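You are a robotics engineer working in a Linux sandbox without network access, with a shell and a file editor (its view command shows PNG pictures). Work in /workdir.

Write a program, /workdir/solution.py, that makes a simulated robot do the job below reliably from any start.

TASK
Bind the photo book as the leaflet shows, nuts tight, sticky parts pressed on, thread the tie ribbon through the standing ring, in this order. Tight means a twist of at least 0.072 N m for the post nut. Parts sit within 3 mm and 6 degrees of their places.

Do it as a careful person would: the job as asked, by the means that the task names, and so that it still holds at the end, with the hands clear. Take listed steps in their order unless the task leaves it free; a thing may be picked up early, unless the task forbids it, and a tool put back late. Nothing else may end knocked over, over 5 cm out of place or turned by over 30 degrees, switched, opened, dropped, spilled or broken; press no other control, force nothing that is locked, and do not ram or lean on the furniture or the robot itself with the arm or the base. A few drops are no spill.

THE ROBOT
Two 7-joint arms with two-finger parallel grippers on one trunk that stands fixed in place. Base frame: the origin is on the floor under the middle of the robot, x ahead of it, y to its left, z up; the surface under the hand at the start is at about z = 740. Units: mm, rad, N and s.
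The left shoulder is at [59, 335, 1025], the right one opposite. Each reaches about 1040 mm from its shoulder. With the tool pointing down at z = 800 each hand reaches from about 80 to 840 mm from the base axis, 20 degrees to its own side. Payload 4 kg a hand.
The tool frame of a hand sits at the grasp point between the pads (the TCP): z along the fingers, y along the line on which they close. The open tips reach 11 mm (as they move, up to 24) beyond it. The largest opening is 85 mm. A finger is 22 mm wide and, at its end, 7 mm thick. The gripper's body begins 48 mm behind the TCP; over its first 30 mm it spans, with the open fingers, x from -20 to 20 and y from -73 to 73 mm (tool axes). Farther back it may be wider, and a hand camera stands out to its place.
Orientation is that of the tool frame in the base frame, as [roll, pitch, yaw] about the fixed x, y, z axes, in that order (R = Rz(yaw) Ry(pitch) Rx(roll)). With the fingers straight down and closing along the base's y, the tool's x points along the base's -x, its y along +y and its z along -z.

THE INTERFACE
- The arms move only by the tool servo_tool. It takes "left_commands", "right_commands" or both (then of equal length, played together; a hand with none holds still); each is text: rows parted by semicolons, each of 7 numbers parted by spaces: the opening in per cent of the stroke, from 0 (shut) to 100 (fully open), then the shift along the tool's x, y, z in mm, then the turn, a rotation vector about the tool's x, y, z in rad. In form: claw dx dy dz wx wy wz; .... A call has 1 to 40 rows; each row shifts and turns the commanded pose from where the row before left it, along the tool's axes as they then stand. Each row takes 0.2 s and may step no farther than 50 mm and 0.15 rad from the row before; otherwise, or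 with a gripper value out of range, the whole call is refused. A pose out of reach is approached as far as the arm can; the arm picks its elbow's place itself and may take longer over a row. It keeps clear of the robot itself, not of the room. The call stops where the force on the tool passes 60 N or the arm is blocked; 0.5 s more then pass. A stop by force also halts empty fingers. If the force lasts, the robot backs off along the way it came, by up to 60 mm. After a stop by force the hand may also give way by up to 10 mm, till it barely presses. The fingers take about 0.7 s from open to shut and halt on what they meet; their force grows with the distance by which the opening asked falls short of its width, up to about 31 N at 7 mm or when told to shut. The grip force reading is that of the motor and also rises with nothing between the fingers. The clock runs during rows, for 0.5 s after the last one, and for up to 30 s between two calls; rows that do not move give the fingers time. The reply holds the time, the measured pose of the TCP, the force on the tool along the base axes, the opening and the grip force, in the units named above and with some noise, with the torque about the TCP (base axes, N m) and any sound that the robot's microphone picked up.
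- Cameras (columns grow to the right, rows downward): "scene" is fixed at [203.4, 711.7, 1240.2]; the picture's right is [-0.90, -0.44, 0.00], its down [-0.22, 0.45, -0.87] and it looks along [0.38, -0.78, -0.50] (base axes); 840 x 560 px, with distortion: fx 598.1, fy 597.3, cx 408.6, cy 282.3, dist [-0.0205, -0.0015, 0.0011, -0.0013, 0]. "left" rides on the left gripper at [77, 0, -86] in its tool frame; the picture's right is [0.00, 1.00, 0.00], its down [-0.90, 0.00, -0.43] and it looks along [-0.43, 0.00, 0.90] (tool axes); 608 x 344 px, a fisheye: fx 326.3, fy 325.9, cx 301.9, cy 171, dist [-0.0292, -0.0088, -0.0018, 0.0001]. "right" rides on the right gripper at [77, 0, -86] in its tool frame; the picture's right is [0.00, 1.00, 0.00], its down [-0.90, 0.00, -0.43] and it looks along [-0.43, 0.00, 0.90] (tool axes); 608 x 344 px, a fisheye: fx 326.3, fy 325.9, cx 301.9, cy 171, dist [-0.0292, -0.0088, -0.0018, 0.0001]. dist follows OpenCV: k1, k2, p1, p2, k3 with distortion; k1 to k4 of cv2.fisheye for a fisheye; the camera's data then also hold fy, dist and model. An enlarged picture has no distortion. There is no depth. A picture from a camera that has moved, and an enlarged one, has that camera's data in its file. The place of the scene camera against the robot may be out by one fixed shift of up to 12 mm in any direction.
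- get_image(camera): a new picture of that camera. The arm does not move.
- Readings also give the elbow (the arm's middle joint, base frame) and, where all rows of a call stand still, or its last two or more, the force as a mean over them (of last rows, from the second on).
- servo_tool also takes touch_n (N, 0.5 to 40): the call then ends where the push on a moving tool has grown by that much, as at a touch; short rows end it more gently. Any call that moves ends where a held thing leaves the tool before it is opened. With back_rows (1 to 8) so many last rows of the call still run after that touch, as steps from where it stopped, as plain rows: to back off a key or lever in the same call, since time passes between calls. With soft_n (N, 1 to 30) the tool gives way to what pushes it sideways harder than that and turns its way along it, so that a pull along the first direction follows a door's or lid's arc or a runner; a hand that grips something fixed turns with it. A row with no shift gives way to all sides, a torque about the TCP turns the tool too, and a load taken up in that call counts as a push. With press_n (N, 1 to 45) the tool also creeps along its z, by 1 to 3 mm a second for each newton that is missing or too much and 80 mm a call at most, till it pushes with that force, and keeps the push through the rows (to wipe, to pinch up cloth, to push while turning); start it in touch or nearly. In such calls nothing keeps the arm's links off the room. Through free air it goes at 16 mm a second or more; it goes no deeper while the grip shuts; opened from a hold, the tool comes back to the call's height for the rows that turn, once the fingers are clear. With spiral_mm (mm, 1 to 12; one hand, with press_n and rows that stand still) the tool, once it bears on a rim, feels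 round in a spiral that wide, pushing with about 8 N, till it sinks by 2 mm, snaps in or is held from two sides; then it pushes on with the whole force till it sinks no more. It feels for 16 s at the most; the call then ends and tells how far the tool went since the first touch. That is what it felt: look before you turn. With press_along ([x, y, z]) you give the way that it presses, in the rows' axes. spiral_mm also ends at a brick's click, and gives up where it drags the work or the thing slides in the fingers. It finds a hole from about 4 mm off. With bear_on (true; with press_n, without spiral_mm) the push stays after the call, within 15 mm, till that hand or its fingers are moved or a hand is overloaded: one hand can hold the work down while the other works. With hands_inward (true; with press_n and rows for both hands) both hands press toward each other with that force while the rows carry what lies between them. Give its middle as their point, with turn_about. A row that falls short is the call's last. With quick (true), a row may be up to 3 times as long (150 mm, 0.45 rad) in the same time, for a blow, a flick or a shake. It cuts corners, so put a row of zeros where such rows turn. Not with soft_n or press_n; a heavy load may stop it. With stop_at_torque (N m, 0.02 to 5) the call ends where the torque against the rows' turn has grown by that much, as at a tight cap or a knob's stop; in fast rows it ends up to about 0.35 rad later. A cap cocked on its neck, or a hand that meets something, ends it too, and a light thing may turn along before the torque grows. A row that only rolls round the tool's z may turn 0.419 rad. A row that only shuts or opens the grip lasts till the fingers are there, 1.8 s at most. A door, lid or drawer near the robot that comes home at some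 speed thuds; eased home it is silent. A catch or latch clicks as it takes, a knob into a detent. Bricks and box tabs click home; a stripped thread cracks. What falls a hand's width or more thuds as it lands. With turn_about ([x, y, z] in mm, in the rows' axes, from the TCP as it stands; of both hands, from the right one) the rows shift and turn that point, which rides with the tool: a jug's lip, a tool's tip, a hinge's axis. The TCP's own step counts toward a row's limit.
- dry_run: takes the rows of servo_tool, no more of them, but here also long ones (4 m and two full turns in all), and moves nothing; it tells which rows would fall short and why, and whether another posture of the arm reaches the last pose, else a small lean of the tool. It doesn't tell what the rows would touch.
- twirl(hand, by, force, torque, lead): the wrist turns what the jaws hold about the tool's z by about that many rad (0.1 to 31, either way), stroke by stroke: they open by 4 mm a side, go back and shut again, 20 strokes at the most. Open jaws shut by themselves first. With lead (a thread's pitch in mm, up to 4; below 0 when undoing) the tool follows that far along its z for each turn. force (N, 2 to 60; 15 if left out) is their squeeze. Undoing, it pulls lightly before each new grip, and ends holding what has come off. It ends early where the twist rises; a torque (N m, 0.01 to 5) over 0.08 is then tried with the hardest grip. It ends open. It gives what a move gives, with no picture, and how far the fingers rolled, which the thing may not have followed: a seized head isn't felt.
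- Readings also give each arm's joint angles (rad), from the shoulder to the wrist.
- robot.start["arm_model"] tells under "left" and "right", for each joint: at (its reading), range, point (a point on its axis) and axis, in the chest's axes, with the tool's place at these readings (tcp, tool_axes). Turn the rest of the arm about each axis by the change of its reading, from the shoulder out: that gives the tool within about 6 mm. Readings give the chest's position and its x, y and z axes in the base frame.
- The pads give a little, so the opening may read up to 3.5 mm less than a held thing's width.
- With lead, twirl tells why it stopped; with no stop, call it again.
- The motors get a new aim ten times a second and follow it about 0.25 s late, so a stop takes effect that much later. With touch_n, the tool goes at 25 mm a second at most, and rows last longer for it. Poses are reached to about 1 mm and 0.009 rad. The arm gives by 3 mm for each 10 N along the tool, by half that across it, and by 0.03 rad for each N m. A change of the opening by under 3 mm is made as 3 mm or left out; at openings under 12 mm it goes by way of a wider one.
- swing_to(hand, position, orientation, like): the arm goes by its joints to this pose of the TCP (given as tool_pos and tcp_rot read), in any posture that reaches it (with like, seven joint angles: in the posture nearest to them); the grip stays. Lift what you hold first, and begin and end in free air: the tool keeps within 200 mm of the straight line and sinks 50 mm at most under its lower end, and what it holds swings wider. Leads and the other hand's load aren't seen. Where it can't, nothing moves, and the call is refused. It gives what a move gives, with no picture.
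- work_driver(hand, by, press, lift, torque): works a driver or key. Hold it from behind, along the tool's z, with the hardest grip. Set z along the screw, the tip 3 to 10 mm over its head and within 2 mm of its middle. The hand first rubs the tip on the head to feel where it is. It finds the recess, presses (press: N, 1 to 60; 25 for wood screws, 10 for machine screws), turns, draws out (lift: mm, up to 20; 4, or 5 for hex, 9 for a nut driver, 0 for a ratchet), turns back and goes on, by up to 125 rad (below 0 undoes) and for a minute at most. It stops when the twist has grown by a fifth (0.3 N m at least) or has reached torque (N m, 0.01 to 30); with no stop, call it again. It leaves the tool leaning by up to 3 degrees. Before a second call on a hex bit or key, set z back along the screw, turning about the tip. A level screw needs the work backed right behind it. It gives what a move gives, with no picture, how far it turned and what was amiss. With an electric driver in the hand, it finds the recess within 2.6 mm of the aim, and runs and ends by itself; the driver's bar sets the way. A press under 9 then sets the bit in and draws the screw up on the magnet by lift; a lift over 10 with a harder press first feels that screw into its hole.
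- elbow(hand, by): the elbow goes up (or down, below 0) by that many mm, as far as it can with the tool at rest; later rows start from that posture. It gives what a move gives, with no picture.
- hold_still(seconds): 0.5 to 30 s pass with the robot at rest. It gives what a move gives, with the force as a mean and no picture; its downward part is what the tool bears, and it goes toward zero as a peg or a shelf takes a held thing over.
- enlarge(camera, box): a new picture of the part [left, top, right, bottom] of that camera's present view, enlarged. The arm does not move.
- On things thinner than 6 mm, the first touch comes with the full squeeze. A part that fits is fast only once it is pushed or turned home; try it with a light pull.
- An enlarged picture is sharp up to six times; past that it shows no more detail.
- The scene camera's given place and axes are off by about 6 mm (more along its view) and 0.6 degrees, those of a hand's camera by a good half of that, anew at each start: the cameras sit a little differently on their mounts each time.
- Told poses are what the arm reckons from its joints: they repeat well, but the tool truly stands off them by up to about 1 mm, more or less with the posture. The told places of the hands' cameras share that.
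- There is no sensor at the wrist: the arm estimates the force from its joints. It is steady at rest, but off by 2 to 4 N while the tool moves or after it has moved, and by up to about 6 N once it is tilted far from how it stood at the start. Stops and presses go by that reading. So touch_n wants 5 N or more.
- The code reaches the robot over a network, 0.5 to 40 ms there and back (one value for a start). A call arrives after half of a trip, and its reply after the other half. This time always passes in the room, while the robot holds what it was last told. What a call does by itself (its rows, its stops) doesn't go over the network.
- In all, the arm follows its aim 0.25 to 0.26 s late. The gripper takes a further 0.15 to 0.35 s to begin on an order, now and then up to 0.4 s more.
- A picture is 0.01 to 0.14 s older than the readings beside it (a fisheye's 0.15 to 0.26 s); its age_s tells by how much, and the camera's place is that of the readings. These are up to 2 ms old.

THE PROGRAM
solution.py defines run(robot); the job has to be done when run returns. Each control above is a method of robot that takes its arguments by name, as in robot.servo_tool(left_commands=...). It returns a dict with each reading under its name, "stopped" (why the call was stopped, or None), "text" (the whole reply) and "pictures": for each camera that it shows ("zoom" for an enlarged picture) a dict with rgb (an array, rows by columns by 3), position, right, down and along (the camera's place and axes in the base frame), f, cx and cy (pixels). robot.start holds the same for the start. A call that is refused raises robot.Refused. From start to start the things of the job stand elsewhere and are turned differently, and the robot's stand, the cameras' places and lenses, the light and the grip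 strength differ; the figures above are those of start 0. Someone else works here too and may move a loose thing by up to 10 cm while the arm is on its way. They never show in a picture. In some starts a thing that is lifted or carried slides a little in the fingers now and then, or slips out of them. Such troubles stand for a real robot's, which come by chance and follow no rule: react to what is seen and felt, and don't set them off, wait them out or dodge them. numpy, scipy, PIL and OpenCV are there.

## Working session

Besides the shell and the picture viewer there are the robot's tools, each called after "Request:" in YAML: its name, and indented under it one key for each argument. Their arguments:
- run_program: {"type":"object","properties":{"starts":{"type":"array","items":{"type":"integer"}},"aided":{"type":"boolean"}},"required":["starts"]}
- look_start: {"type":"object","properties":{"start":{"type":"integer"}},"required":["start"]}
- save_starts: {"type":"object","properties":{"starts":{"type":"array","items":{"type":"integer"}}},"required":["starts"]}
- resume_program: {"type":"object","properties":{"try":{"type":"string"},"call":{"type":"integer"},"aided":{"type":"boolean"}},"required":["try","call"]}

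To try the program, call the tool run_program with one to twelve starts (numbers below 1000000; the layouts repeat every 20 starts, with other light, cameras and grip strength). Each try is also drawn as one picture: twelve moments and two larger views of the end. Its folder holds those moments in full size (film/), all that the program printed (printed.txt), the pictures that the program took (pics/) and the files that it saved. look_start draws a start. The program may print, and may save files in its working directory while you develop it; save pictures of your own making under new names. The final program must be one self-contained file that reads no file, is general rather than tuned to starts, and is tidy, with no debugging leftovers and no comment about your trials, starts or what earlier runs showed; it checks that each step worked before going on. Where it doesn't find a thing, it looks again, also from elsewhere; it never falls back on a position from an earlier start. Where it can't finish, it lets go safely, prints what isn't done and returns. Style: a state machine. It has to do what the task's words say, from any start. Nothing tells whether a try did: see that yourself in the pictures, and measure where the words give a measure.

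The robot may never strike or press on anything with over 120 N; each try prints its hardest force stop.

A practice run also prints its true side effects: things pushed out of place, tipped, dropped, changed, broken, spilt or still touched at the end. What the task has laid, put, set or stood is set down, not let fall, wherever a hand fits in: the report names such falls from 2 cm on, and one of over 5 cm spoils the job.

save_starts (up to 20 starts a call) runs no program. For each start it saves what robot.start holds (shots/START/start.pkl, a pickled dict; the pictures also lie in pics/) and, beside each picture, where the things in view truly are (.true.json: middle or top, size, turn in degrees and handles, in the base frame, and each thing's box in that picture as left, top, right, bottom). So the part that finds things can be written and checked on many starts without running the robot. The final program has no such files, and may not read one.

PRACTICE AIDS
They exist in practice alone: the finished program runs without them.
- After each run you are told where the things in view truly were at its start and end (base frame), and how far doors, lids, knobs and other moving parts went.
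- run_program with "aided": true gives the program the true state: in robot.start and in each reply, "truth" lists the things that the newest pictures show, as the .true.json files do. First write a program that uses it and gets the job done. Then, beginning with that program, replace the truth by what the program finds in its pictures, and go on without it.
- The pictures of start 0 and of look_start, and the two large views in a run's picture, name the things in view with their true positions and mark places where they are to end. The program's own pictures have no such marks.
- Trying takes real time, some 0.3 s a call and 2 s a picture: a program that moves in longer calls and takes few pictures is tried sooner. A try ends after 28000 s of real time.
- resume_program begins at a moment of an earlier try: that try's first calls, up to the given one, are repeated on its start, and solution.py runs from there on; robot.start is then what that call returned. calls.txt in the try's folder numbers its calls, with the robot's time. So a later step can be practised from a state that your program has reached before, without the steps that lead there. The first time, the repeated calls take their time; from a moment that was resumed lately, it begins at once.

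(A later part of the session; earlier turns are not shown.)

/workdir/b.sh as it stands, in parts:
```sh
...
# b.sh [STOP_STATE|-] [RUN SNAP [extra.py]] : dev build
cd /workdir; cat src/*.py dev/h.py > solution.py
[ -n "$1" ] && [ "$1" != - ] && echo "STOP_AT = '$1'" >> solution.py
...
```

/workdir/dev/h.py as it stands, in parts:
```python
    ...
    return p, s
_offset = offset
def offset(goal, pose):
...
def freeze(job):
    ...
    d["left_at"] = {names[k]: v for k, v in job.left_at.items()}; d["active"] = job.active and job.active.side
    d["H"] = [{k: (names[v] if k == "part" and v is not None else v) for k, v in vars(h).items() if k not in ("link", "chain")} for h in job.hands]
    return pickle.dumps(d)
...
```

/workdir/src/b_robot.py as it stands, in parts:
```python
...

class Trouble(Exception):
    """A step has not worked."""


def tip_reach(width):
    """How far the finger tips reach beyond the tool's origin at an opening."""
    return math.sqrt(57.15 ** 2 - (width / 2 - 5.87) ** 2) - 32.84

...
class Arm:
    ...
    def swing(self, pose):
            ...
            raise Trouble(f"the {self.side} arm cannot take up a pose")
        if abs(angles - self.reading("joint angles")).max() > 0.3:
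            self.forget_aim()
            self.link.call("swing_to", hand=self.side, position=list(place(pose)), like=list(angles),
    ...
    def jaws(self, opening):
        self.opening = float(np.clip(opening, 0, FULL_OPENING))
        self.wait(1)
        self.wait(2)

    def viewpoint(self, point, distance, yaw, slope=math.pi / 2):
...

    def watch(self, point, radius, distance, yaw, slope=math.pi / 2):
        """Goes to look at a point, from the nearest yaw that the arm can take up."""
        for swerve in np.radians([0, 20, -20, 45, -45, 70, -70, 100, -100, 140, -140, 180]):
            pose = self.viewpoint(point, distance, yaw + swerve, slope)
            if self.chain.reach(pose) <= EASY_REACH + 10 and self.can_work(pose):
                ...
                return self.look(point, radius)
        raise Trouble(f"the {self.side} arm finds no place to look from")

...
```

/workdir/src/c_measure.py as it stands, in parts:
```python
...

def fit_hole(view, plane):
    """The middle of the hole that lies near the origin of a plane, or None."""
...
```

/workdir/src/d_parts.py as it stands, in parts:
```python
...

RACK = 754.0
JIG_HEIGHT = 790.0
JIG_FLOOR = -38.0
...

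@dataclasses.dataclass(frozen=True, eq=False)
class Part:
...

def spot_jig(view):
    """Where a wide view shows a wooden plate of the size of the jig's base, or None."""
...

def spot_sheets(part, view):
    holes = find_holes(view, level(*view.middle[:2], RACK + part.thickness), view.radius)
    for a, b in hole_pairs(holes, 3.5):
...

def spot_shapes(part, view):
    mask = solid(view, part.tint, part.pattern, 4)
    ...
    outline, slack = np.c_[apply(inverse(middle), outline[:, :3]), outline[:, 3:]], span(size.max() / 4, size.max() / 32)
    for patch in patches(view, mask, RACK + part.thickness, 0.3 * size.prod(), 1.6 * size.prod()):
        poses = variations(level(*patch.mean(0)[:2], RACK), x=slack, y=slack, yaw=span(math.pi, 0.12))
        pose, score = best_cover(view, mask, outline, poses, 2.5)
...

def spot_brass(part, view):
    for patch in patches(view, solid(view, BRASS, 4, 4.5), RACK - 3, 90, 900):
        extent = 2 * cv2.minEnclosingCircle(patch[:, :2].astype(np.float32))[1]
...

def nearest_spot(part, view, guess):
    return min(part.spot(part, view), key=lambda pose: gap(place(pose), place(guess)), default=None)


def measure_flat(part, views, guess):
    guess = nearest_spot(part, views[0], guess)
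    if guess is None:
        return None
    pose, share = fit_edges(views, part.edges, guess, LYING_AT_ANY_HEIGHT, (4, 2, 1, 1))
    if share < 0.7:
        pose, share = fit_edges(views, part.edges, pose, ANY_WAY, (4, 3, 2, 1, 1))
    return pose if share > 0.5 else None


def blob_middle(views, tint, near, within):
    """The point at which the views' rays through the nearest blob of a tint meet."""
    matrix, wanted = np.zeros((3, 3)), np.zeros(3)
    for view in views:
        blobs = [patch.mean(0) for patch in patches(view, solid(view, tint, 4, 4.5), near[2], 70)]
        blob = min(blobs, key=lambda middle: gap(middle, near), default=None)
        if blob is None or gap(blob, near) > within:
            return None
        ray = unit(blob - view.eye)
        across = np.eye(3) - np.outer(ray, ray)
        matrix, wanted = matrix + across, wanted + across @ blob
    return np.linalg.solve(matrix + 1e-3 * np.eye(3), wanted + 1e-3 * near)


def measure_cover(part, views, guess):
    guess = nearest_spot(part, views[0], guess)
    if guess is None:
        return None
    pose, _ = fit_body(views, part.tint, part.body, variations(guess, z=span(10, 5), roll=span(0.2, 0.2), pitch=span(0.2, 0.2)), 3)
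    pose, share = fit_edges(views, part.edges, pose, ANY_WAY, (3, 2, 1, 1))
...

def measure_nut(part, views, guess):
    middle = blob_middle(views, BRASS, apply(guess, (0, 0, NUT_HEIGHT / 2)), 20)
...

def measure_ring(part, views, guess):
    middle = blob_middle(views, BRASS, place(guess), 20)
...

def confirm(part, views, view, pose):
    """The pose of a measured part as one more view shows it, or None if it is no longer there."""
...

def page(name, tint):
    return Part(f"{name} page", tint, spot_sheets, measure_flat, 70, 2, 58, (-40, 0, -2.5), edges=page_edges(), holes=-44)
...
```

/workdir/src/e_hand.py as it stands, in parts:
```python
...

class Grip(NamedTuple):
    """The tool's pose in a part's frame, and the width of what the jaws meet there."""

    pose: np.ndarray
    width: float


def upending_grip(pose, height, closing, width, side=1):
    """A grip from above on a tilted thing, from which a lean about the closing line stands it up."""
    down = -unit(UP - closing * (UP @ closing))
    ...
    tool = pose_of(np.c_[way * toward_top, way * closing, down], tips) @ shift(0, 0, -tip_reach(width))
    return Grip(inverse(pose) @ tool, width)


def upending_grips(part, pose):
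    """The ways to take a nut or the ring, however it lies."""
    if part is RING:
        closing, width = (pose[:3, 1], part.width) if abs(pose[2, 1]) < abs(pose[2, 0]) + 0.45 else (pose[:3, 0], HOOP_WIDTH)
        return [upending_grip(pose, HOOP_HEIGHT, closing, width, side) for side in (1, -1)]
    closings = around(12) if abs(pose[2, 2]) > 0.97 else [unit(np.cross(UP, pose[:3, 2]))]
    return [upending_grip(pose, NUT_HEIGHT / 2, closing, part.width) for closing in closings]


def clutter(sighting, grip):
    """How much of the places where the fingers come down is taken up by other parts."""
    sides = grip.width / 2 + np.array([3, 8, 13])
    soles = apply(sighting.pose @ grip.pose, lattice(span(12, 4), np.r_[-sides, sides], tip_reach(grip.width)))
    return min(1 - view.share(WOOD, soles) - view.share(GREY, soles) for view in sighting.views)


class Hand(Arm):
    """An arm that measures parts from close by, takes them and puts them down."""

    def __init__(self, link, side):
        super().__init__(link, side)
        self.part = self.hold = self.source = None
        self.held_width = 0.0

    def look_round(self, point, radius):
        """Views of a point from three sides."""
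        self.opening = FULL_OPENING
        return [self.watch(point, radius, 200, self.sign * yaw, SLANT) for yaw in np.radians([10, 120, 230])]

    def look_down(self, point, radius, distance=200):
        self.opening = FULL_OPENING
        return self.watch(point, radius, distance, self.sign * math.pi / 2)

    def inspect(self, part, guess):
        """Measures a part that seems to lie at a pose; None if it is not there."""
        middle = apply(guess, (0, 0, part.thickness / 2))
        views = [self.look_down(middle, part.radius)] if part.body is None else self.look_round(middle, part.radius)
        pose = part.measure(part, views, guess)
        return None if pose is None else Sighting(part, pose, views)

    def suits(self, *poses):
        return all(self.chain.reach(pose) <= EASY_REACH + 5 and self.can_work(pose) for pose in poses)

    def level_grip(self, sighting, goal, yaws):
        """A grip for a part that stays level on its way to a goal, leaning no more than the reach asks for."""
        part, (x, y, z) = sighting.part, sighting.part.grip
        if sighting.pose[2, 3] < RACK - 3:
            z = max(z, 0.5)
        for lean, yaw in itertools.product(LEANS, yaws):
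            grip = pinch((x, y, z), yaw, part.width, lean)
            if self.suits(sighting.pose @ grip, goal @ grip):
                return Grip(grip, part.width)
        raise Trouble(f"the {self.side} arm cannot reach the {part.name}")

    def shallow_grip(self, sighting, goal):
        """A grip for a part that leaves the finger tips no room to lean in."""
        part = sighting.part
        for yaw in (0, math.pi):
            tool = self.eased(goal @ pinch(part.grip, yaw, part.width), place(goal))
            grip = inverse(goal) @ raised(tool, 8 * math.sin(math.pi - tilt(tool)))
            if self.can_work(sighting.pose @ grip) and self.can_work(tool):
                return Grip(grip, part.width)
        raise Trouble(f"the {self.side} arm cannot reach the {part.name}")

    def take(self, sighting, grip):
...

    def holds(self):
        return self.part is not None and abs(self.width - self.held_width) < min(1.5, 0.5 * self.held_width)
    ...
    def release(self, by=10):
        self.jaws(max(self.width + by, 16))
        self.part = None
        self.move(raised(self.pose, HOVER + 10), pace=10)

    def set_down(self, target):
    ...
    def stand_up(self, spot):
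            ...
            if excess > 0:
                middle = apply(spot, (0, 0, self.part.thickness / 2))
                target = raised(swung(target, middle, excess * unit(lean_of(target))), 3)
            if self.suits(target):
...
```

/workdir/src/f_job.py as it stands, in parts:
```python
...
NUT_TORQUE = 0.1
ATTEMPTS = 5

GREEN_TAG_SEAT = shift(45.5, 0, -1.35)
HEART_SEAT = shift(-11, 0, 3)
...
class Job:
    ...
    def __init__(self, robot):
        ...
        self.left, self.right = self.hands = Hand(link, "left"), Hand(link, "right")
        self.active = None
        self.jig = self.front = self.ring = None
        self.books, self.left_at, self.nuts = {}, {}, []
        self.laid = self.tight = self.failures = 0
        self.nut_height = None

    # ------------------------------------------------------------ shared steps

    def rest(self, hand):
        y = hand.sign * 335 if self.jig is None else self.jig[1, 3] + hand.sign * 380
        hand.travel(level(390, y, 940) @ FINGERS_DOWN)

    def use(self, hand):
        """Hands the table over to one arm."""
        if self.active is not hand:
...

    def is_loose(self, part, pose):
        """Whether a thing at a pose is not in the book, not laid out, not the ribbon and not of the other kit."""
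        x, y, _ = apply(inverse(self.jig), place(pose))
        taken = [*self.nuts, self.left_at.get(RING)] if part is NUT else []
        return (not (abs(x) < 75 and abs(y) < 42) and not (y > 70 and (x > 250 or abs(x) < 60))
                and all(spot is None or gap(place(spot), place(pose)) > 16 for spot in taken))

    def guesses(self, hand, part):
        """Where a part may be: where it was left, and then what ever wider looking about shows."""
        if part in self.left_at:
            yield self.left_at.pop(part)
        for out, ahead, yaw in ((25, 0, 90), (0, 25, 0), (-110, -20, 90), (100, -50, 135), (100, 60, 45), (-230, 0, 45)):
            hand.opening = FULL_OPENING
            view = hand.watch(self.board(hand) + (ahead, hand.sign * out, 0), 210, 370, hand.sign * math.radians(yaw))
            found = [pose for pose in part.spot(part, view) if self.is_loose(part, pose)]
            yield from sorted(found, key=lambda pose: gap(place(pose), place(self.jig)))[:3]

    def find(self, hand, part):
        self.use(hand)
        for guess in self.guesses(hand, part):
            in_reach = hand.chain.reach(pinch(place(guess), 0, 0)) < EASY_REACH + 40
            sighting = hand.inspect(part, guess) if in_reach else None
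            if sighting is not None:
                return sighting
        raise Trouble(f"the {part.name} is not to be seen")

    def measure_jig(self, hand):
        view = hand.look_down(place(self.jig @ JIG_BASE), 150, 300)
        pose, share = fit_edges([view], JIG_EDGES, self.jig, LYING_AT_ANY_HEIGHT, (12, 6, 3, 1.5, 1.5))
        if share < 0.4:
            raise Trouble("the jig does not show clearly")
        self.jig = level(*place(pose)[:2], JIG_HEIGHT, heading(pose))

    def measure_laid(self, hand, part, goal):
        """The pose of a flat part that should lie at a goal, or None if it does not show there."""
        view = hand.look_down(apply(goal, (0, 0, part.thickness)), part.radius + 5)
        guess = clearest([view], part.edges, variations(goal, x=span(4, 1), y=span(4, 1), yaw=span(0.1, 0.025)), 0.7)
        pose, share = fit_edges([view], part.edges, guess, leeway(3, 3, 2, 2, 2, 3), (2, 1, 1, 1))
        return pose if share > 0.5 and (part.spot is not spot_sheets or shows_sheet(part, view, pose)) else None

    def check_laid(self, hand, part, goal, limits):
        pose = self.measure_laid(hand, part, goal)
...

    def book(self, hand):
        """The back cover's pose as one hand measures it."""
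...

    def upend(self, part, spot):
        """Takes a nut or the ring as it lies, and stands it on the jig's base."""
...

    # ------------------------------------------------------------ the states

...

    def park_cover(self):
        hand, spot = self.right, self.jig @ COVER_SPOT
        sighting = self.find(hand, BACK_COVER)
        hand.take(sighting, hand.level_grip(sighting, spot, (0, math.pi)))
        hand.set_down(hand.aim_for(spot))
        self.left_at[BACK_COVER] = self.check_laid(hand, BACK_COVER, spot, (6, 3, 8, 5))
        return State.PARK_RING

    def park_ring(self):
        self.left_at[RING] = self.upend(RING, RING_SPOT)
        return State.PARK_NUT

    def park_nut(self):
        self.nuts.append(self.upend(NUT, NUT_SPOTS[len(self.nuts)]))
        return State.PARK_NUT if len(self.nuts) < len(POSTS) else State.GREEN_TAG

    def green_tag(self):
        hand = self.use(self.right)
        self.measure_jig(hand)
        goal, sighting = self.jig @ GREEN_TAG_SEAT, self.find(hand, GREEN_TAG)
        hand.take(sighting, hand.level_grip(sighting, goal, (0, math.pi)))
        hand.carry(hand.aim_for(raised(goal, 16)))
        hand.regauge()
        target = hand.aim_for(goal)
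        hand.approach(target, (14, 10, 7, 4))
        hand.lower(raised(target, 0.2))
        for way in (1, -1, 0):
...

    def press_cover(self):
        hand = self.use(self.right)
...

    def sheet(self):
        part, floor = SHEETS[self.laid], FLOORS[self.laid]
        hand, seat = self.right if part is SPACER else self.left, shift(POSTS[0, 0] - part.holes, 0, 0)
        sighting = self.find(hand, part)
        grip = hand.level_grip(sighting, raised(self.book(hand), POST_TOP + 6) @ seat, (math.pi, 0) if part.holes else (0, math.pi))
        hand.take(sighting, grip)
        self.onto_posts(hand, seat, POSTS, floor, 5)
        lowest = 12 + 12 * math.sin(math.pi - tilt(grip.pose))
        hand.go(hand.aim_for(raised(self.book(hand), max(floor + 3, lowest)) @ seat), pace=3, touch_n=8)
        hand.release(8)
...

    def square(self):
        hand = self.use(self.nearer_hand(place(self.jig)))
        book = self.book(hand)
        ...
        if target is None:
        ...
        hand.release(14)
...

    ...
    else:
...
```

View /workdir/tmp/a.png

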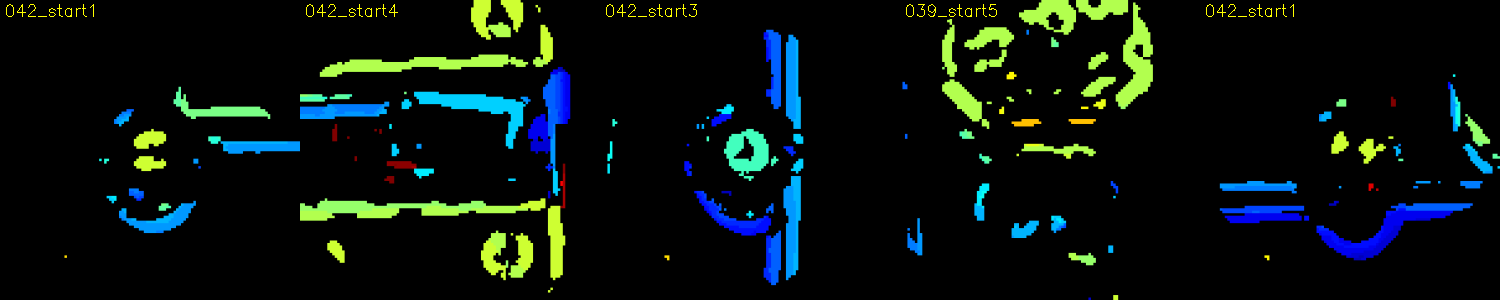

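```bash
cd /workdir
python - <<'P'
def sub(s,a,b,n=1):
    assert s.count(a)>=1,a
    return s.replace(a,b)
def cut(s,a,b,new):
    i=s.index(a); j=s.index(b,i); return s[:i]+new+s[j:]
# ---------------- robot
s=open('src/b_robot.py').read()
s=sub(s,'''        if abs(angles - self.reading("joint angles")).max() > 0.3:
''','''        change = abs(angles - self.reading("joint angles"))
        if change[2] > 0.3 or change.max() > 1.0 or np.linalg.norm(rotation_between(self.pose, pose)) > 0.6:
''')
s=sub(s,'''    def watch(self, point, radius, distance, yaw, slope=math.pi / 2):
        """Goes to look at a point, from the nearest yaw that the arm can take up."""
''','''    def watch(self, point, radius, distance, yaw, slope=math.pi / 2):
        """Goes to look at a point with the jaws open, from the nearest yaw that the arm can take up."""
        self.opening = FULL_OPENING
''')
s=sub(s,'''        self.wait(1)
        self.wait(2)
''','''        self.wait(1)
        self.wait(1)
''')
s=sub(s,'''class Trouble(Exception):
    """A step has not worked."""
''','''class Trouble(Exception):
    """A step has not worked."""


class OutOfSight(Trouble):
    """The arm cannot bring its camera to bear on a place."""
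''')
s=sub(s,'raise Trouble(f"the {self.side} arm finds no place','raise OutOfSight(f"the {self.side} arm finds no place')
open('src/b_robot.py','w').write(s)
# ---------------- measure
s=open('src/c_measure.py').read()
s=sub(s,'''def fit_hole(view, plane):''','''def crossing(sights):
    """The point at which the rays from several views through their points come closest together."""
    matrix, wanted = 1e-3 * np.eye(3), 1e-3 * sights[0][1]
    for view, point in sights:
        ray = unit(point - view.eye)
        across = np.eye(3) - np.outer(ray, ray)
        matrix, wanted = matrix + across, wanted + across @ point
    return np.linalg.solve(matrix, wanted)


def fit_hole(view, plane):''')
open('src/c_measure.py','w').write(s)
# ---------------- parts
s=open('src/d_parts.py').read()
s=cut(s,'@dataclasses.dataclass','def spot_jig','''class Hold(NamedTuple):
    """Where on a part the finger tips meet, the jaws' yaw there, and the width between them."""

    point: tuple
    width: float
    yaw: float = 0.0


@dataclasses.dataclass(frozen=True, eq=False)
class Part:
    """What a part looks like and how it is taken.

    spot yields rough poses from any view, and measure gives an exact one from three views, or None.
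    The first hold is the one that the part is put in place by. A part with a body has been tipped
    out, and may lie any way up.
    """

    name: str
    tint: Tint
    spot: Callable
    measure: Callable
    radius: float
    thickness: float
    holds: list
    squeeze: float = 5.0
    edges: np.ndarray = None
    outline: np.ndarray = None
    body: np.ndarray = None
    holes: float = 0.0
    pattern: float = 4.0

    def middle(self, pose):
        return apply(pose, (0, 0, self.thickness / 2))


''')
s=sub(s,"def spot_sheets(part, view):","def spot_sheets(part, view, z):")
s=sub(s,"level(*view.middle[:2], RACK + part.thickness)","level(*view.middle[:2], z + part.thickness)")
s=sub(s,"def spot_shapes(part, view):","def spot_shapes(part, view, z):")
s=sub(s,"patches(view, mask, RACK + part.thickness,","patches(view, mask, z + part.thickness,")
s=sub(s,"level(*patch.mean(0)[:2], RACK)","level(*patch.mean(0)[:2], z)")
s=sub(s,"def spot_brass(part, view):","def spot_brass(part, view, z):")
s=sub(s,"RACK - 3, 90, 900","z, 90, 900")
s=cut(s,"def nearest_spot","def measure_cover",'''def nearest_spot(part, view, guess):
    return min(part.spot(part, view, guess[2, 3]), key=lambda pose: gap(place(pose), place(guess)), default=None)


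def on_rack(pose):
    return abs(pose[2, 3] - RACK) < 2 and tilt(pose) < 0.05


def measure_flat(part, views, guess):
    spots = [(view, nearest_spot(part, view, guess)) for view in views]
    spots = [(view, pose) for view, pose in spots if pose is not None and gap(place(pose), place(guess)) < 22]
    if not spots:
        return None
    middle = crossing([(view, apply(pose, (0, 0, part.thickness))) for view, pose in spots])
    poses = np.concatenate([variations(level(*middle, heading(pose)), x=span(2, 2), y=span(2, 2), z=span(3, 3),
                                       roll=span(0.72, 0.12), pitch=span(0.4, 0.1)) for _, pose in spots])
    pose = clearest(views, part.edges[::3], poses @ shift(0, 0, -part.thickness), 1.5)
    pose, share = fit_edges(views, part.edges, pose, ANY_WAY, (4, 3, 2, 1, 1))
    return pose if share > 0.55 else None


def blob_middle(views, tint, near, within):
    """The point at which the views' rays through the nearest blob of a tint meet."""
    sights = []
    for view in views:
        blobs = [patch.mean(0) for patch in patches(view, solid(view, tint, 4, 4.5), near[2], 70)]
        blob = min(blobs, key=lambda middle: gap(middle, near), default=None)
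        if blob is not None and gap(blob, near) < within:
            sights.append((view, blob))
    return crossing(sights) if len(sights) > 1 else None


''')
s=cut(s,"def measure_nut","def measure_ring",'''def upright_nut(views, guess):
    """The pose of a nut that stands on its collar near a pose, going by its top face, or None."""
    pose = clearest(views, NUT_EDGES, variations(levelled(guess), x=span(2, 0.5), y=span(2, 0.5), z=span(6, 1)))
    pose, share = fit_edges(views, NUT_EDGES, pose, leeway(2, 2, 2, 0, 0, 0), (1.2, 1, 1))
    return pose if share > 0.6 else None


def measure_nut(part, views, guess):
    middle = blob_middle(views, BRASS, part.middle(guess), 20)
    if middle is None:
        return None
    pose, share = fit_body(views, BRASS, part.body, tumbled(middle, 6.5, [0]))
    standing = upright_nut(views, level(*middle - 6.5 * UP)) if share < 0.8 or abs(pose[2, 2]) > 0.95 else None
    return standing if standing is not None else pose if share > 0.6 else None


''')
s=sub(s,"def confirm(part, views, view, pose):","def confirm(part, view, pose):")
s=s[:s.index("def page(name, tint):")]+'''def holds_across(width, z, *places):
    return [Hold((x, 0, z), width) for x in places]


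def page(name, tint):
    return Part(f"{name} page", tint, spot_sheets, measure_flat, 70, 2, holds_across(58, -2.5, -40, -15, 15, 42),
                edges=page_edges(), holes=-44)


QUARTER = math.pi / 2
PAGES = [page("blue", BLUE), page("yellow", YELLOW), page("purple", PURPLE), page("orange", ORANGE), page("teal", TEAL)]
SPACER = Part("spacer", CREAM, spot_sheets, measure_flat, 45, 3,
              holds_across(58, -2, 0) + [Hold((0, y, -2), 20, QUARTER) for y in (0, 22, -22)],
              edges=np.r_[rectangle(20, 58, 3, 3), holes_at(0, 3)])
FRONT_COVER = Part("front cover", PINK, spot_sheets, measure_flat, 70, 3, holds_across(58, -2, -40, -15, 15, 42),
                   edges=np.r_[COVER_EDGES, holes_at(-44, 3)], holes=-44)
BACK_COVER = Part("back cover", PINK, spot_shapes, measure_cover, 70, 3, holds_across(42.5, 16, -44), 8,
                  COVER_EDGES, body=COVER_BODY)
GREEN_TAG = Part("green tag", GREEN, spot_shapes, measure_flat, 55, 1.5, holds_across(40, -2.5, 28, 0, -26), 4,
                 GREEN_TAG_EDGES, GREEN_TAG_HEAD)
WHITE_TAG = Part("white tag", PALE, spot_shapes, measure_flat, 55, 1.5, holds_across(40, -2.5, 23, 0, -26), 4,
                 TAG_EDGES, pattern=14)
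HEART = Part("heart", RED, spot_shapes, measure_flat, 30, 4, [Hold((0, 0, 0.8), 26), Hold((0, 5, 0.8), 30, QUARTER)], 4,
             polygon(heart_corners(), 4, 4, 1))
RING = Part("standing ring", BRASS, spot_brass, measure_ring, 30, 3, holds_across(2.1, 4, 0), body=RING_BODY)
NUT = Part("nut", BRASS, spot_brass, measure_nut, 22, NUT_HEIGHT, holds_across(15, 2, 0), edges=NUT_EDGES, body=NUT_BODY)

'''
open('src/d_parts.py','w').write(s)
# ---------------- hand
s=open('src/e_hand.py').read()
s=cut(s,"class Grip(NamedTuple)","def upending_grip(",'''class Grip(NamedTuple):
    """The tool's pose in a part's frame, the width that the jaws meet there, and the room they leave."""

    pose: np.ndarray
    width: float
    play: float = 14.0


''')
s=sub(s,"return Grip(inverse(pose) @ tool, width)","return Grip(inverse(pose) @ tool, width, 10)")
s=cut(s,"def upending_grips(","class Hand(Arm)",'''def upending_grips(part, pose):
    """The ways to take a nut or the ring, however it lies."""
    width = part.holds[0].width
    if part is RING:
        ways = [(pose[:3, 1], width)] if abs(pose[2, 1]) < 0.45 else []
        ways += [(pose[:3, 0], HOOP_WIDTH)] if abs(pose[2, 0]) < 0.45 else []
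        return [upending_grip(pose, HOOP_HEIGHT, closing, across, side)
                for closing, across in ways or [(pose[:3, 1], width)] for side in (1, -1)]
    closings = around(24) if abs(pose[2, 2]) > 0.97 else [unit(np.cross(UP, pose[:3, 2]))]
    return [upending_grip(pose, NUT_HEIGHT / 2, closing, width) for closing in closings]


def hindrances(sighting, grips):
    """For each grip, how much stands in the way of the fingers; below 1 means next to nothing."""
    if len(sighting.views) == 1:
        return np.zeros(len(grips))
    part, pose, views = sighting
    points = brinks(views, place(pose), part.radius + 20, np.arange(pose[2, 3] - 12, pose[2, 3] + 50))
    points = points[apply(inverse(pose), points)[:, 2] > 1.2] if tilt(pose) < 0.6 else points
    scores = []
    for grip in grips:
        tips = pose @ grip.pose @ shift(0, 0, tip_reach(grip.width))
        x, y, z = apply(inverse(tips), points).T
        outer = (grip.width + grip.play) / 2 + 7.5 + 0.55 * np.maximum(-z - 12, 0)
        beside = np.maximum(abs(x) - 11, abs(y) - outer)[(z < -1) & (abs(y) > grip.width / 2 + 2.5)]
        sides = grip.width / 2 + np.array([4, 8, 12])
        soles = apply(tips, lattice(span(9, 3), np.r_[-sides, sides]))
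        covered = min(1 - view.share(WOOD, soles) - view.share(GREY, soles) for view in views)
        scores.append((np.sum(beside < 0) + 0.05 * np.sum(beside < 5)) / 25 + 2 * covered)
    return np.array(scores)


''')
s=cut(s,"    def look_round(","    def holds(self)",'''    def look_round(self, point, radius):
        """Views of a point from three sides."""
        return [self.watch(point, radius, max(225, 2.8 * radius), self.sign * yaw, SLANT) for yaw in np.radians([220, 10, 115])]

    def look_down(self, point, radius, distance=200):
        return self.watch(point, radius, distance, self.sign * math.pi / 2)

    def inspect(self, part, guess, thorough=False):
        """Measures a part that seems to lie at a pose; None if it is not there."""
        if part.body is None:
            view = self.look_down(part.middle(guess), part.radius)
            guess = nearest_spot(part, view, guess)
            if guess is None:
                return None
            pose, share = fit_edges([view], part.edges, guess, LYING_AT_ANY_HEIGHT, (4, 2, 1, 1))
            if share > 0.87 and on_rack(pose) and not thorough:
                return Sighting(part, pose, [view])
        views = self.look_round(part.middle(guess), part.radius + 25)
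        pose = part.measure(part, views, guess)
        return None if pose is None else Sighting(part, pose, views)

    def suits(self, *poses):
        return all(self.chain.reach(pose) <= EASY_REACH + 5 and self.can_work(pose) for pose in poses)

    def level_grip(self, sighting, hold, goal, yaws):
        """A grip that takes a part to a goal, leaning no more than the reach asks for, or None."""
        x, y, z = hold.point
        for lean, yaw in itertools.product(LEANS, yaws):
            lowest = z if on_rack(sighting.pose) else 11 * abs(math.sin(lean)) - 1
            grip = pinch((x, y, max(z, lowest)), hold.yaw + yaw, hold.width, lean)
            if self.suits(sighting.pose @ grip, goal @ grip):
                return Grip(grip, hold.width)
        return None

    def shallow_grip(self, sighting, hold, goal, yaws):
        """A grip for a part that leaves the finger tips no room to lean in, or None."""
        for yaw in yaws:
            tool = self.eased(goal @ pinch(hold.point, hold.yaw + yaw, hold.width), place(goal))
            grip = inverse(goal) @ raised(tool, 8 * math.sin(math.pi - tilt(tool)))
            if self.can_work(sighting.pose @ grip) and self.can_work(tool):
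                return Grip(grip, hold.width)
        return None

    def take(self, sighting, grip):
        """Closes the jaws on a part, if it still lies where it was seen, and lifts it."""
        part, pose, _ = sighting
        self.opening = grip.width + grip.play
        self.travel(pose @ grip.pose @ shift(0, 0, -HOVER))
        self.wait()
        pose = confirm(part, self.look(part.middle(pose), part.radius + 5), pose)
        if pose is None:
            raise Trouble(f"the {part.name} has moved")
        target = pose @ grip.pose
        if not self.go(target @ shift(0, 0, 6 - HOVER), target, pace=3, touch_n=7):
            if np.linalg.norm(place(self.pose) - place(target)) > 2:
                raise Trouble(f"the fingers meet something beside the {part.name}")
            self.go(self.pose @ shift(0, 0, -0.5))
        self.jaws(grip.width - part.squeeze)
        if not -min(3, 0.5 * grip.width) < self.width - grip.width < 1.8:
            raise Trouble(f"the jaws have not closed on the {part.name}")
        self.part, self.hold, self.source, self.held_width = part, inverse(self.pose) @ pose, self.pose, self.width
        self.move(raised(self.pose, HOVER), pace=8)
        self.check_hold()

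''')
s=sub(s,"middle = apply(spot, (0, 0, self.part.thickness / 2))\n                target = raised(swung(target, middle, ","target = raised(swung(target, self.part.middle(spot), ")
open('src/e_hand.py','w').write(s)
P
grep -n "self.hold\b" src/*.py | wc -l
```

```text
5
```

```bash
cd /workdir; python - <<'P'
def sub(s,a,b,n=1):
    assert s.count(a)>=1,a
    return s.replace(a,b)
def cut(s,a,b,new):
    i=s.index(a); j=s.index(b,i); return s[:i]+new+s[j:]
s=open('src/e_hand.py').read()
s=sub(s,"def hindrances(sighting, grips):","def hindrances(sighting, grips, missed):")
s=sub(s,"    if len(sighting.views) == 1:\n","    if len(sighting.views) < 2:\n")
s=sub(s,"""        scores.append((np.sum(beside < 0) + 0.05 * np.sum(beside < 5)) / 25 + 2 * covered)
""","""        tried = sum(gap(place(tool), place(tips)) < 10 and abs(tool[:3, 1] @ tips[:3, 1]) > 0.88 for tool in missed)
        scores.append((np.sum(beside < 0) + 0.05 * np.sum(beside < 5)) / 25 + 2 * covered + 3 * tried)
""")
s=sub(s,"""        self.part = self.hold = self.source = None
        self.held_width = 0.0
""","""        self.part = self.hold = self.source = self.overview = None
        self.held_width, self.missed = 0.0, []
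""")
s=sub(s,"""        target = pose @ grip.pose
        if not self.go(""","""        target = pose @ grip.pose
        self.missed.append(target)
        if not self.go(""")
s=sub(s,"""        self.move(raised(self.pose, HOVER), pace=8)
        self.check_hold()
""","""        self.missed.clear()
        self.move(raised(self.pose, HOVER), pace=8)
        self.check_hold()
""")
s=sub(s,"""            self.part = None
            self.jaws(self.width + 8)
""","""            self.part = None
            self.jaws(min(self.width, self.opening) + 8)
""")
open('src/e_hand.py','w').write(s)

s=open('src/f_job.py').read()
s=sub(s,"ATTEMPTS = 5\n","ATTEMPTS = 5\nBOTH_WAYS = (0, math.pi)\n")
s=cut(s,"        self.active = None\n","    def use(self","""        self.active = None
        self.jig = self.cover = self.front = self.ring = self.home = None
        self.nuts = [None] * len(POSTS)
        self.books, self.left_at, self.emptied, self.faults = {}, {}, [], []
        self.laid = self.tight = self.failures = 0
        self.nut_height = POST_TOP

    # ------------------------------------------------------------ finding and taking

    def rest(self, hand):
        y = hand.sign * 335 if self.jig is None else self.jig[1, 3] + hand.sign * 380
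        hand.travel(level(390, y, 940, hand.sign * QUARTER) @ FINGERS_DOWN)

""")
s=cut(s,"    def is_loose(","    def measure_jig(",'''    def is_loose(self, part, pose):
        """Whether a thing at a pose is not the other kit's, not the ribbon and not one that is known."""
        x, y, _ = local = apply(inverse(self.jig), place(pose))
        if part.tint is BRASS:
            known = [place(thing) for thing in (*self.nuts, self.ring) if thing is not None] + list(apply(self.jig, POSTS))
            return not (y > 70 and (x > 250 or abs(x) < 60)) and all(gap(spot, place(pose)) > 13 for spot in known)
        return not (y > 70 and x > 250) and (part is not SPACER or gap(local, POSTS.mean(0)) > 6)

    def spots(self, part, view):
        """Where a wide view shows a part, on the boards and the table or on the book."""
        top = JIG_HEIGHT + FLOORS[min(self.laid, len(SHEETS))]

        def over_book(pose):
            return (abs(apply(inverse(self.jig), view.on_plane(view.project(place(pose)), top))[:2]) < (80, 45)).all()

        found = [pose for pose in part.spot(part, view, RACK - 2) if not over_book(pose)]
        if self.failures and view.shows(place(self.jig)):
            found += [pose for pose in part.spot(part, view, top) if over_book(pose)]
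        return sorted((pose for pose in found if self.is_loose(part, pose)), key=lambda pose: gap(place(pose), place(self.jig)))

    def guesses(self, hand, part):
        """Where a part may be: where it was left or seen before, and then what ever wider looking about shows."""
        if part in self.left_at:
            yield self.left_at.pop(part)
        if hand.overview is not None and part.body is None and not self.failures:
            yield from [pose for pose in self.spots(part, hand.overview)
                        if all(gap(place(pose), spot) > 15 for spot in self.emptied)][:1]
        for out, ahead, yaw in ((25, 0, 90), (-150, 20, 90), (0, 25, 0), (100, -50, 135), (100, 60, 45),
                                (-230, 0, 45), (-100, -130, 90), (-100, 130, 135)):
            try:
                view = hand.watch(self.board(hand) + (ahead, hand.sign * out, 0), 210, 370, hand.sign * math.radians(yaw))
            except OutOfSight:
                continue
            hand.overview = view if out == 25 else hand.overview
            yield from self.spots(part, view)[:3]

    def find(self, hand, part):
        self.use(hand)
        refuted = []
        for guess in self.guesses(hand, part):
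            if sum(gap(place(guess), spot) < 10 for spot in refuted) > 1:
                continue
            try:
                sighting = hand.inspect(part, guess, self.failures > 0)
            except OutOfSight:
                sighting = None
            if sighting is not None:
                return sighting
            refuted.append(place(guess))
        raise Trouble(f"the {part.name} is not to be seen")

    def pick_up(self, hand, part, goal, yaws, known=None):
        """Takes a flat part by its first hold. If that is barred, the part is first put back by another."""
        make_grip = hand.shallow_grip if part is HEART else hand.level_grip
        for _ in range(3):
            sighting = self.find(hand, part) if known is None else Sighting(part, known, [])
            if len(sighting.views) == 1:
                self.home = sighting.pose
                self.emptied.append(place(self.home))
            home = self.jig @ COVER_SPOT if self.home is None else self.home
            usual = make_grip(sighting, part.holds[0], goal, yaws)
            others = [make_grip(sighting, hold, home, BOTH_WAYS) for hold in part.holds[1:] if len(sighting.views) > 1]
            grips = [grip for grip in [usual] + others if grip is not None]
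            if not grips:
                raise Trouble(f"the {part.name} lies out of reach")
            grip = grips[np.argmin(hindrances(sighting, grips, hand.missed) + [0.8 * (grip is not usual) for grip in grips])]
            self.left_at[part] = sighting.pose
            hand.take(sighting, grip)
            if grip is usual:
                return
            hand.set_down(hand.aim_for(home))
            self.left_at[part] = home
        raise Trouble(f"the {part.name} cannot be taken as it has to be")

    def stands_at(self, pose, spot):
        return pose is not None and tilt(pose) < 0.2 and np.linalg.norm(place(pose) - place(self.jig @ spot)) < 9

    def upend(self, part, spot, needed_now):
        """Takes a nut or the ring as it lies, stands it on the jig's base, and returns its pose.

        One that stands wedged in on the bare board stays there until it is needed.
        """
        hand = self.right
        sighting = self.find(hand, part)
        if self.stands_at(sighting.pose, spot):
            return levelled(sighting.pose)
        grips = [grip for grip in upending_grips(part, sighting.pose) if hand.suits(sighting.pose @ grip.pose)]
        scores = hindrances(sighting, grips, hand.missed)
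        if not needed_now and sighting.pose[2, 3] < BOARD + 2 and tilt(sighting.pose) < 0.2 and not (scores < 1).any():
            return sighting.pose
        if not grips:
            raise Trouble(f"the {part.name} lies out of reach")
        scores += [0.05 * (sighting.pose @ grip.pose)[:3, 0] @ self.jig[:3, 0] for grip in grips]
        self.left_at[part] = sighting.pose
        hand.take(sighting, grips[scores.argmin()])
        hand.stand_up(self.jig @ spot)
        self.left_at[part] = self.jig @ spot
        sighting = hand.inspect(part, self.jig @ spot)
        if sighting is None or not self.stands_at(sighting.pose, spot):
            raise Trouble(f"the {part.name} does not stand")
        return levelled(sighting.pose)

    # ------------------------------------------------------------ laying and checking

''')
s=cut(s,"    def check_laid(","    def book(self",'''    def in_place(self, hand, part, goal, limits):
        """The pose of a flat part if it lies at a goal within limits, or else None."""
        pose = self.measure_laid(self.use(hand), part, goal)
        if pose is not None and (offset(goal, pose) > limits).any():
            self.left_at[part] = pose
            return None
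        return pose

    def lay(self, hand, part, goal, limits, put):
        """Has a flat part put at a goal, unless a try before has left it there, and returns its pose."""
        pose = self.in_place(hand, part, goal, limits) if self.failures else None
        if pose is None:
            put(self.use(hand), part, goal)
            pose = self.in_place(hand, part, goal, limits)
        if pose is None:
            raise Trouble(f"the {part.name} does not lie in its place")
        return pose

''')
s=cut(s,"    def upend(self, part, spot):","    # ------------------------------------------------------------ the states",'''    def put_aside(self, hand, part, goal):
        self.pick_up(hand, part, goal, BOTH_WAYS)
        hand.set_down(hand.aim_for(goal))

    def put_in_recess(self, hand, part, goal):
        self.pick_up(hand, part, goal, BOTH_WAYS)
        hand.carry(hand.aim_for(raised(goal, 16)))
        hand.regauge()
        target = hand.aim_for(goal)
        hand.approach(target, (14, 10, 7, 4))
        hand.lower(raised(target, 0.2))
        hand.go(*(hand.aim_for(goal @ shift(0, way, 0)) for way in (0.8, 0.8, -0.8, -0.8, 0)), pace=1)
        hand.release(6)

    def put_between_guides(self, hand, part, goal):
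        self.pick_up(hand, part, goal, BOTH_WAYS[::-1], None if self.failures else self.cover)
        hand.carry(hand.aim_for(raised(goal, 20)))
        hand.regauge()
        target = hand.aim_for(goal)
        hand.approach(target, (18, 16, 14, 12))
        if not hand.lower(raised(target, 2.5), 8) and hand.pose[2, 3] > target[2, 3] + 4:
            raise Trouble("the back cover does not go between the guides")
        hand.release(12)

    def put_on_posts(self, hand, part, goal):
        floor, seat = FLOORS[self.laid], shift(POSTS[0, 0] - part.holes, 0, 0)
        self.pick_up(hand, part, raised(goal, POST_TOP + 6 - floor), BOTH_WAYS[::-1] if part.holes else BOTH_WAYS)
        self.onto_posts(hand, seat, POSTS, floor, 5)
        lowest = 12 + 12 * math.sin(math.pi - tilt(hand.pose))
        hand.go(hand.aim_for(raised(self.book(hand), max(floor + 3, lowest)) @ seat), pace=3, touch_n=8)
        hand.release(8)

    def put_on_cover(self, hand, part, goal):
        self.pick_up(hand, part, goal, BOTH_WAYS)
        hand.carry(hand.eased(hand.aim_for(raised(goal, 16)), place(goal)))
        hand.regauge()
        target = hand.eased(hand.aim_for(goal), place(goal))
        hand.approach(target, (10, 7, 5, 3))
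        hand.check_hold()
        hand.lower(raised(target, 0.5), 5)
        hand.release(6)

    def stick_on(self, part, seat, glue):
        """Lays a flat sticky part on the front cover and presses on it above its glue."""
        hand, goal = self.right, self.front_cover() @ seat
        pose = self.lay(hand, part, goal, (2.2, 2, 4.5, 5), self.put_on_cover)
        hand.press(apply(pose, (*glue, part.thickness)), heading(goal))
        if self.in_place(hand, part, goal, (3, 2, 6, 5)) is None:
            self.faults.append(f"the {part.name} has shifted under the press")

    def front_cover(self):
        """The front cover's pose as the right hand measures it."""
        if self.front is None:
            hand = self.use(self.right)
            pose = self.in_place(hand, FRONT_COVER, raised(self.book(hand), FLOORS[-2]), (5, 2.5, 5, 3))
            if pose is None:
                raise Trouble("the front cover does not show on the book")
            self.front = levelled(pose)
        return self.front

    def nut_on_post(self, hand, post):
        """Whether a nut shows on a post; its height there is noted."""
        guess = raised(post, STACK_TOP + 2)
        pose = upright_nut(hand.look_round(NUT.middle(guess), NUT.radius + 10), guess)
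        if pose is not None:
            self.nut_height, self.nuts[self.tight] = pose[2, 3] - post[2, 3], pose
        return pose is not None

''')
s=cut(s,"    def park_cover(self):","    def press_cover(",'''    def park_cover(self):
        self.cover = self.lay(self.right, BACK_COVER, self.jig @ COVER_SPOT, (6, 3, 8, 5), self.put_aside)
        return State.PARK_RING

    def park_ring(self):
        self.ring = self.upend(RING, RING_SPOT, False)
        return State.PARK_NUT

    def park_nut(self):
        slot = sum(nut is not None for nut in self.nuts)
        self.nuts[slot] = self.upend(NUT, NUT_SPOTS[slot], False)
        return State.PARK_NUT if slot + 1 < len(POSTS) else State.GREEN_TAG

    def green_tag(self):
        self.measure_jig(self.use(self.right))
        self.right.overview = None
        self.lay(self.right, GREEN_TAG, self.jig @ GREEN_TAG_SEAT, (2.3, 2, 3.5, 3), self.put_in_recess)
        return State.BACK_COVER

    def back_cover(self):
        self.measure_jig(self.use(self.right))
        self.left_at.setdefault(BACK_COVER, self.cover)
        self.lay(self.right, BACK_COVER, self.jig, (1.8, 2.5, 2, 2), self.put_between_guides)
        return State.PRESS_COVER

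''')
s=cut(s,"    def sheet(self):","    def square(",'''    def sheet(self):
        part = SHEETS[self.laid]
        hand = self.right if part is SPACER else self.left
        goal = self.book(hand) @ shift(POSTS[0, 0] - part.holes, 0, FLOORS[self.laid])
        self.lay(hand, part, goal, (2.5, 2.5, 4.5, 4), self.put_on_posts)
        self.laid += 1
        return State.SHEET if self.laid < len(SHEETS) else State.SQUARE

''')
s=sub(s,"for lean in LEANS for yaw in (0, math.pi))\n        target = next","for lean in LEANS for yaw in BOTH_WAYS[::-hand.sign])\n        target = next")
s=cut(s,"        self.check_laid(hand, FRONT_COVER, raised(book","    def ribbon(self)",'''        if self.in_place(hand, FRONT_COVER, raised(book, FLOORS[-2]), (2, 2.5, 2.5, 3)) is None:
            raise Trouble("the stack is not square")
        return State.SET_NUT if self.tight < len(POSTS) else State.HEART

    def set_nut(self):
        slot = self.tight
        hand = self.nearer_hand(apply(self.jig, POSTS[slot]))
        if self.failures and self.nut_on_post(self.use(hand), self.book(hand) @ shift(*POSTS[slot])):
            return State.TIGHTEN_NUT
        pose, self.nuts[slot] = self.nuts[slot], None
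        if not self.stands_at(pose, NUT_SPOTS[slot]):
            if pose is not None:
                self.left_at[NUT] = pose
            pose = self.upend(NUT, NUT_SPOTS[slot], True)
        self.left_at[NUT] = level(*place(pose), heading(self.jig))
        hold = NUT.holds[0]
        grip = Grip(pinch(hold.point, math.pi if hand is self.left else 0, hold.width), hold.width, 10)
        self.use(hand).take(Sighting(NUT, self.left_at[NUT], []), grip)
        self.nut_height = POST_TOP - self.onto_posts(hand, shift(*POSTS[slot]), POSTS[slot:], STACK_TOP, 6)
        return State.TIGHTEN_NUT

    def tighten_nut(self):
        hand, width = self.active, NUT.holds[0].width
        post = levelled(self.book(hand) @ shift(*POSTS[self.tight]))
        hand.part = None
        for _ in range(9):
            if hand.width > width + 2:
                hand.opening = width + 8
                far = np.linalg.norm(place(hand.pose) - place(post)) > 75
                yaw = hand.sign * QUARTER if far else heading(hand.pose @ inverse(FINGERS_DOWN))
                target = pinch(apply(post, (0, 0, max(self.nut_height, STACK_TOP) + 2.5)), yaw, width)
                if far:
                    hand.travel(raised(target, HOVER))
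                hand.go(target, pace=2, touch_n=9)
            reply = hand.link.call("twirl", hand=hand.side, by=7.5, lead=THREAD_PITCH, torque=NUT_TORQUE)
            hand.forget_aim()
            self.nut_height -= THREAD_PITCH * reply["fingers rolled"] / (2 * math.pi)
            tight = "torque asked for" in (reply["stopped"] or "")
            if tight:
                break
        hand.opening = width + 8
        hand.move(raised(hand.pose, HOVER), pace=8)
        if not self.nut_on_post(hand, post):
            if self.failures:
                return State.SET_NUT
            raise Trouble("the nut does not show on its post")
        if not tight or self.nut_height > STACK_TOP + 1.5:
            raise Trouble("the nut is not tight")
        self.tight += 1
        return State.SET_NUT if self.tight < len(POSTS) else State.HEART

    def heart(self):
        self.stick_on(HEART, HEART_SEAT, (0, 2))
        return State.WHITE_TAG

    def white_tag(self):
        self.stick_on(WHITE_TAG, WHITE_TAG_SEAT, (-13, 0))
        return State.RING

    def ring_on(self):
        hand, goal = self.use(self.right), self.front_cover() @ RING_SEAT
        pose, self.ring = self.ring, None
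        if not self.stands_at(pose, RING_SPOT):
            if pose is not None:
                self.left_at[RING] = pose
            pose = self.upend(RING, RING_SPOT, True)
        self.left_at[RING] = level(*place(pose), heading(goal) + wrap(heading(pose) - heading(goal), math.pi))
        sighting = Sighting(RING, self.left_at[RING], [])
        grip = hand.shallow_grip(sighting, RING.holds[0], goal, BOTH_WAYS)
        if grip is None:
            raise Trouble("the standing ring lies out of reach")
        hand.take(sighting, grip)
        target = hand.eased(hand.aim_for(goal), place(goal))
        hand.carry(raised(target, 16))
        hand.look(place(hand.pose @ hand.hold), 30)
        hand.approach(target, (10, 7, 5, 3))
        hand.check_hold()
        hand.push(22)
        hand.release(14)
        sighting = hand.inspect(RING, goal)
        if sighting is None:
            raise Trouble("the standing ring does not show in its place")
        self.ring = level(*place(sighting.pose), heading(goal) + wrap(heading(sighting.pose) - heading(goal), math.pi))
        if (offset(goal, self.ring) > (3, 2, 6, 5)).any():
            self.faults.append("the standing ring has stuck beside its place")
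        return State.RIBBON

''')
s=sub(s,"""        self.failures = 0
        return following
""","""        self.failures, self.home = 0, None
        self.left_at.clear()
        return following
""")
s=cut(s,"    if state is State.GIVEN_UP:\n        steps","\x00" if False else "    else:\n        print(\"The photo","""    if state is State.GIVEN_UP:
        steps = list(State)
        job.faults += [step.value for step in steps[steps.index(last):steps.index(State.DONE)]]
    if job.faults:
        print("Not done as asked:", "; ".join(job.faults))
""")
open('src/f_job.py','w').write(s)
s=open('src/d_parts.py').read()
s=sub(s,"RACK = 754.0\n","BOARD = 746.0\nRACK = 754.0\n")
open('src/d_parts.py','w').write(s)
s=open('dev/h.py').read()
s=sub(s,'''if k not in ("link", "chain")}''','''if k not in ("link", "chain", "overview")}''')
s=sub(s,"_offset = offset","""_hind = hindrances
def hindrances(sighting, grips, missed):
    t = time.time(); s = _hind(sighting, grips, missed)
    if len(sighting.views) > 1: print("    hind", [v.index for v in sighting.views], s[:12].round(1), "%.1fs" % (time.time() - t))
    return s
_offset = offset""")
open('dev/h.py','w').write(s)
P
./b.sh -; python -m pyflakes solution.py 2>&1 | head; grep -n "check_laid\|\.width, \|part\.width\|part\.grip\|NUT\.width" src/f_job.py src/e_hand.py | cut -c1-140 | grep -v "grip.width\|hold.width"
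cat > tmp/t3.py <<'P'
exec(open('/workdir/dev/lib.py').read())
for r,i,part in (("042_start1",29,NUT),("042_start1",47,NUT),("042_start1",56,NUT),("042_start3",29,NUT),("042_start3",47,NUT),("039_start5",17,NUT),("042_start4",21,RING),("039_start5",1,RING),("042_start1",134,None)):
    L=runlog(r); vs=[lv(p) for p in L[i:i+3]]; c=vs[0].middle; t=time.time()
    if part is None: print(show(upright_nut(vs,level(*c-3.5*UP)))); continue
    pose=part.measure(part,vs,level(*c-part.thickness/2*UP)); g=upending_grips(part,pose)
    print(r,i,show(pose),hindrances(Sighting(part,pose,vs),g,[])[:12].round(1),round(time.time()-t,1))
P
python tmp/t3.py
```

```text
python3.13: No module named pyflakes
src/e_hand.py:242:            self.jaws(min(self.width, self.opening) + 8)
042_start1 29 [ 407.78 -290.66  745.98] rpy [-0.  0. -0.] [2.6 2.6 2.8 3.4 2.4 0.7 0.  0.  0.  0.  0.  0.7] 2.6
042_start1 47 [ 392.67 -432.31  745.89] rpy [ 0. -0. -0.] [-0.  -0.   0.   0.   0.   0.   0.   0.   0.   0.   0.1  0. ] 3.1
042_start1 56 [ 452.53 -125.53  752.01] rpy [ 0. -0. -0.] [ 0.  0. -0.  0.  0. -0. -0. -0.  0.  0. -0.  0.] 2.8
042_start3 29 [ 383.95 -285.39  741.12] rpy [ 0. -0. -0.] [0.3 2.5 4.3 4.6 4.2 3.9 6.1 3.2 3.5 4.  3.9 2.9] 2.3
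042_start3 47 [ 417.89 -335.45  741.03] rpy [-0. -0.  0.] [5.2 3.  3.1 3.8 3.5 2.4 0.  2.1 3.1 3.7 3.  2.9] 2.5
039_start5 17 [ 466.81 -486.79  747.91] rpy [89.21 -2.37  7.85] [0.1] 2.7
042_start4 21 [ 581.58 -342.61  745.89] rpy [-0.51  0.65 -8.81] [1.4 1.4 1.9 1.9] 3.0
039_start5 1 [ 471.18 -305.23  752.14] rpy [34.04 -2.42  1.2 ] [0. 0.] 2.9
[553.56  -0.16 820.55] rpy [ 0. -0. -0.]
```

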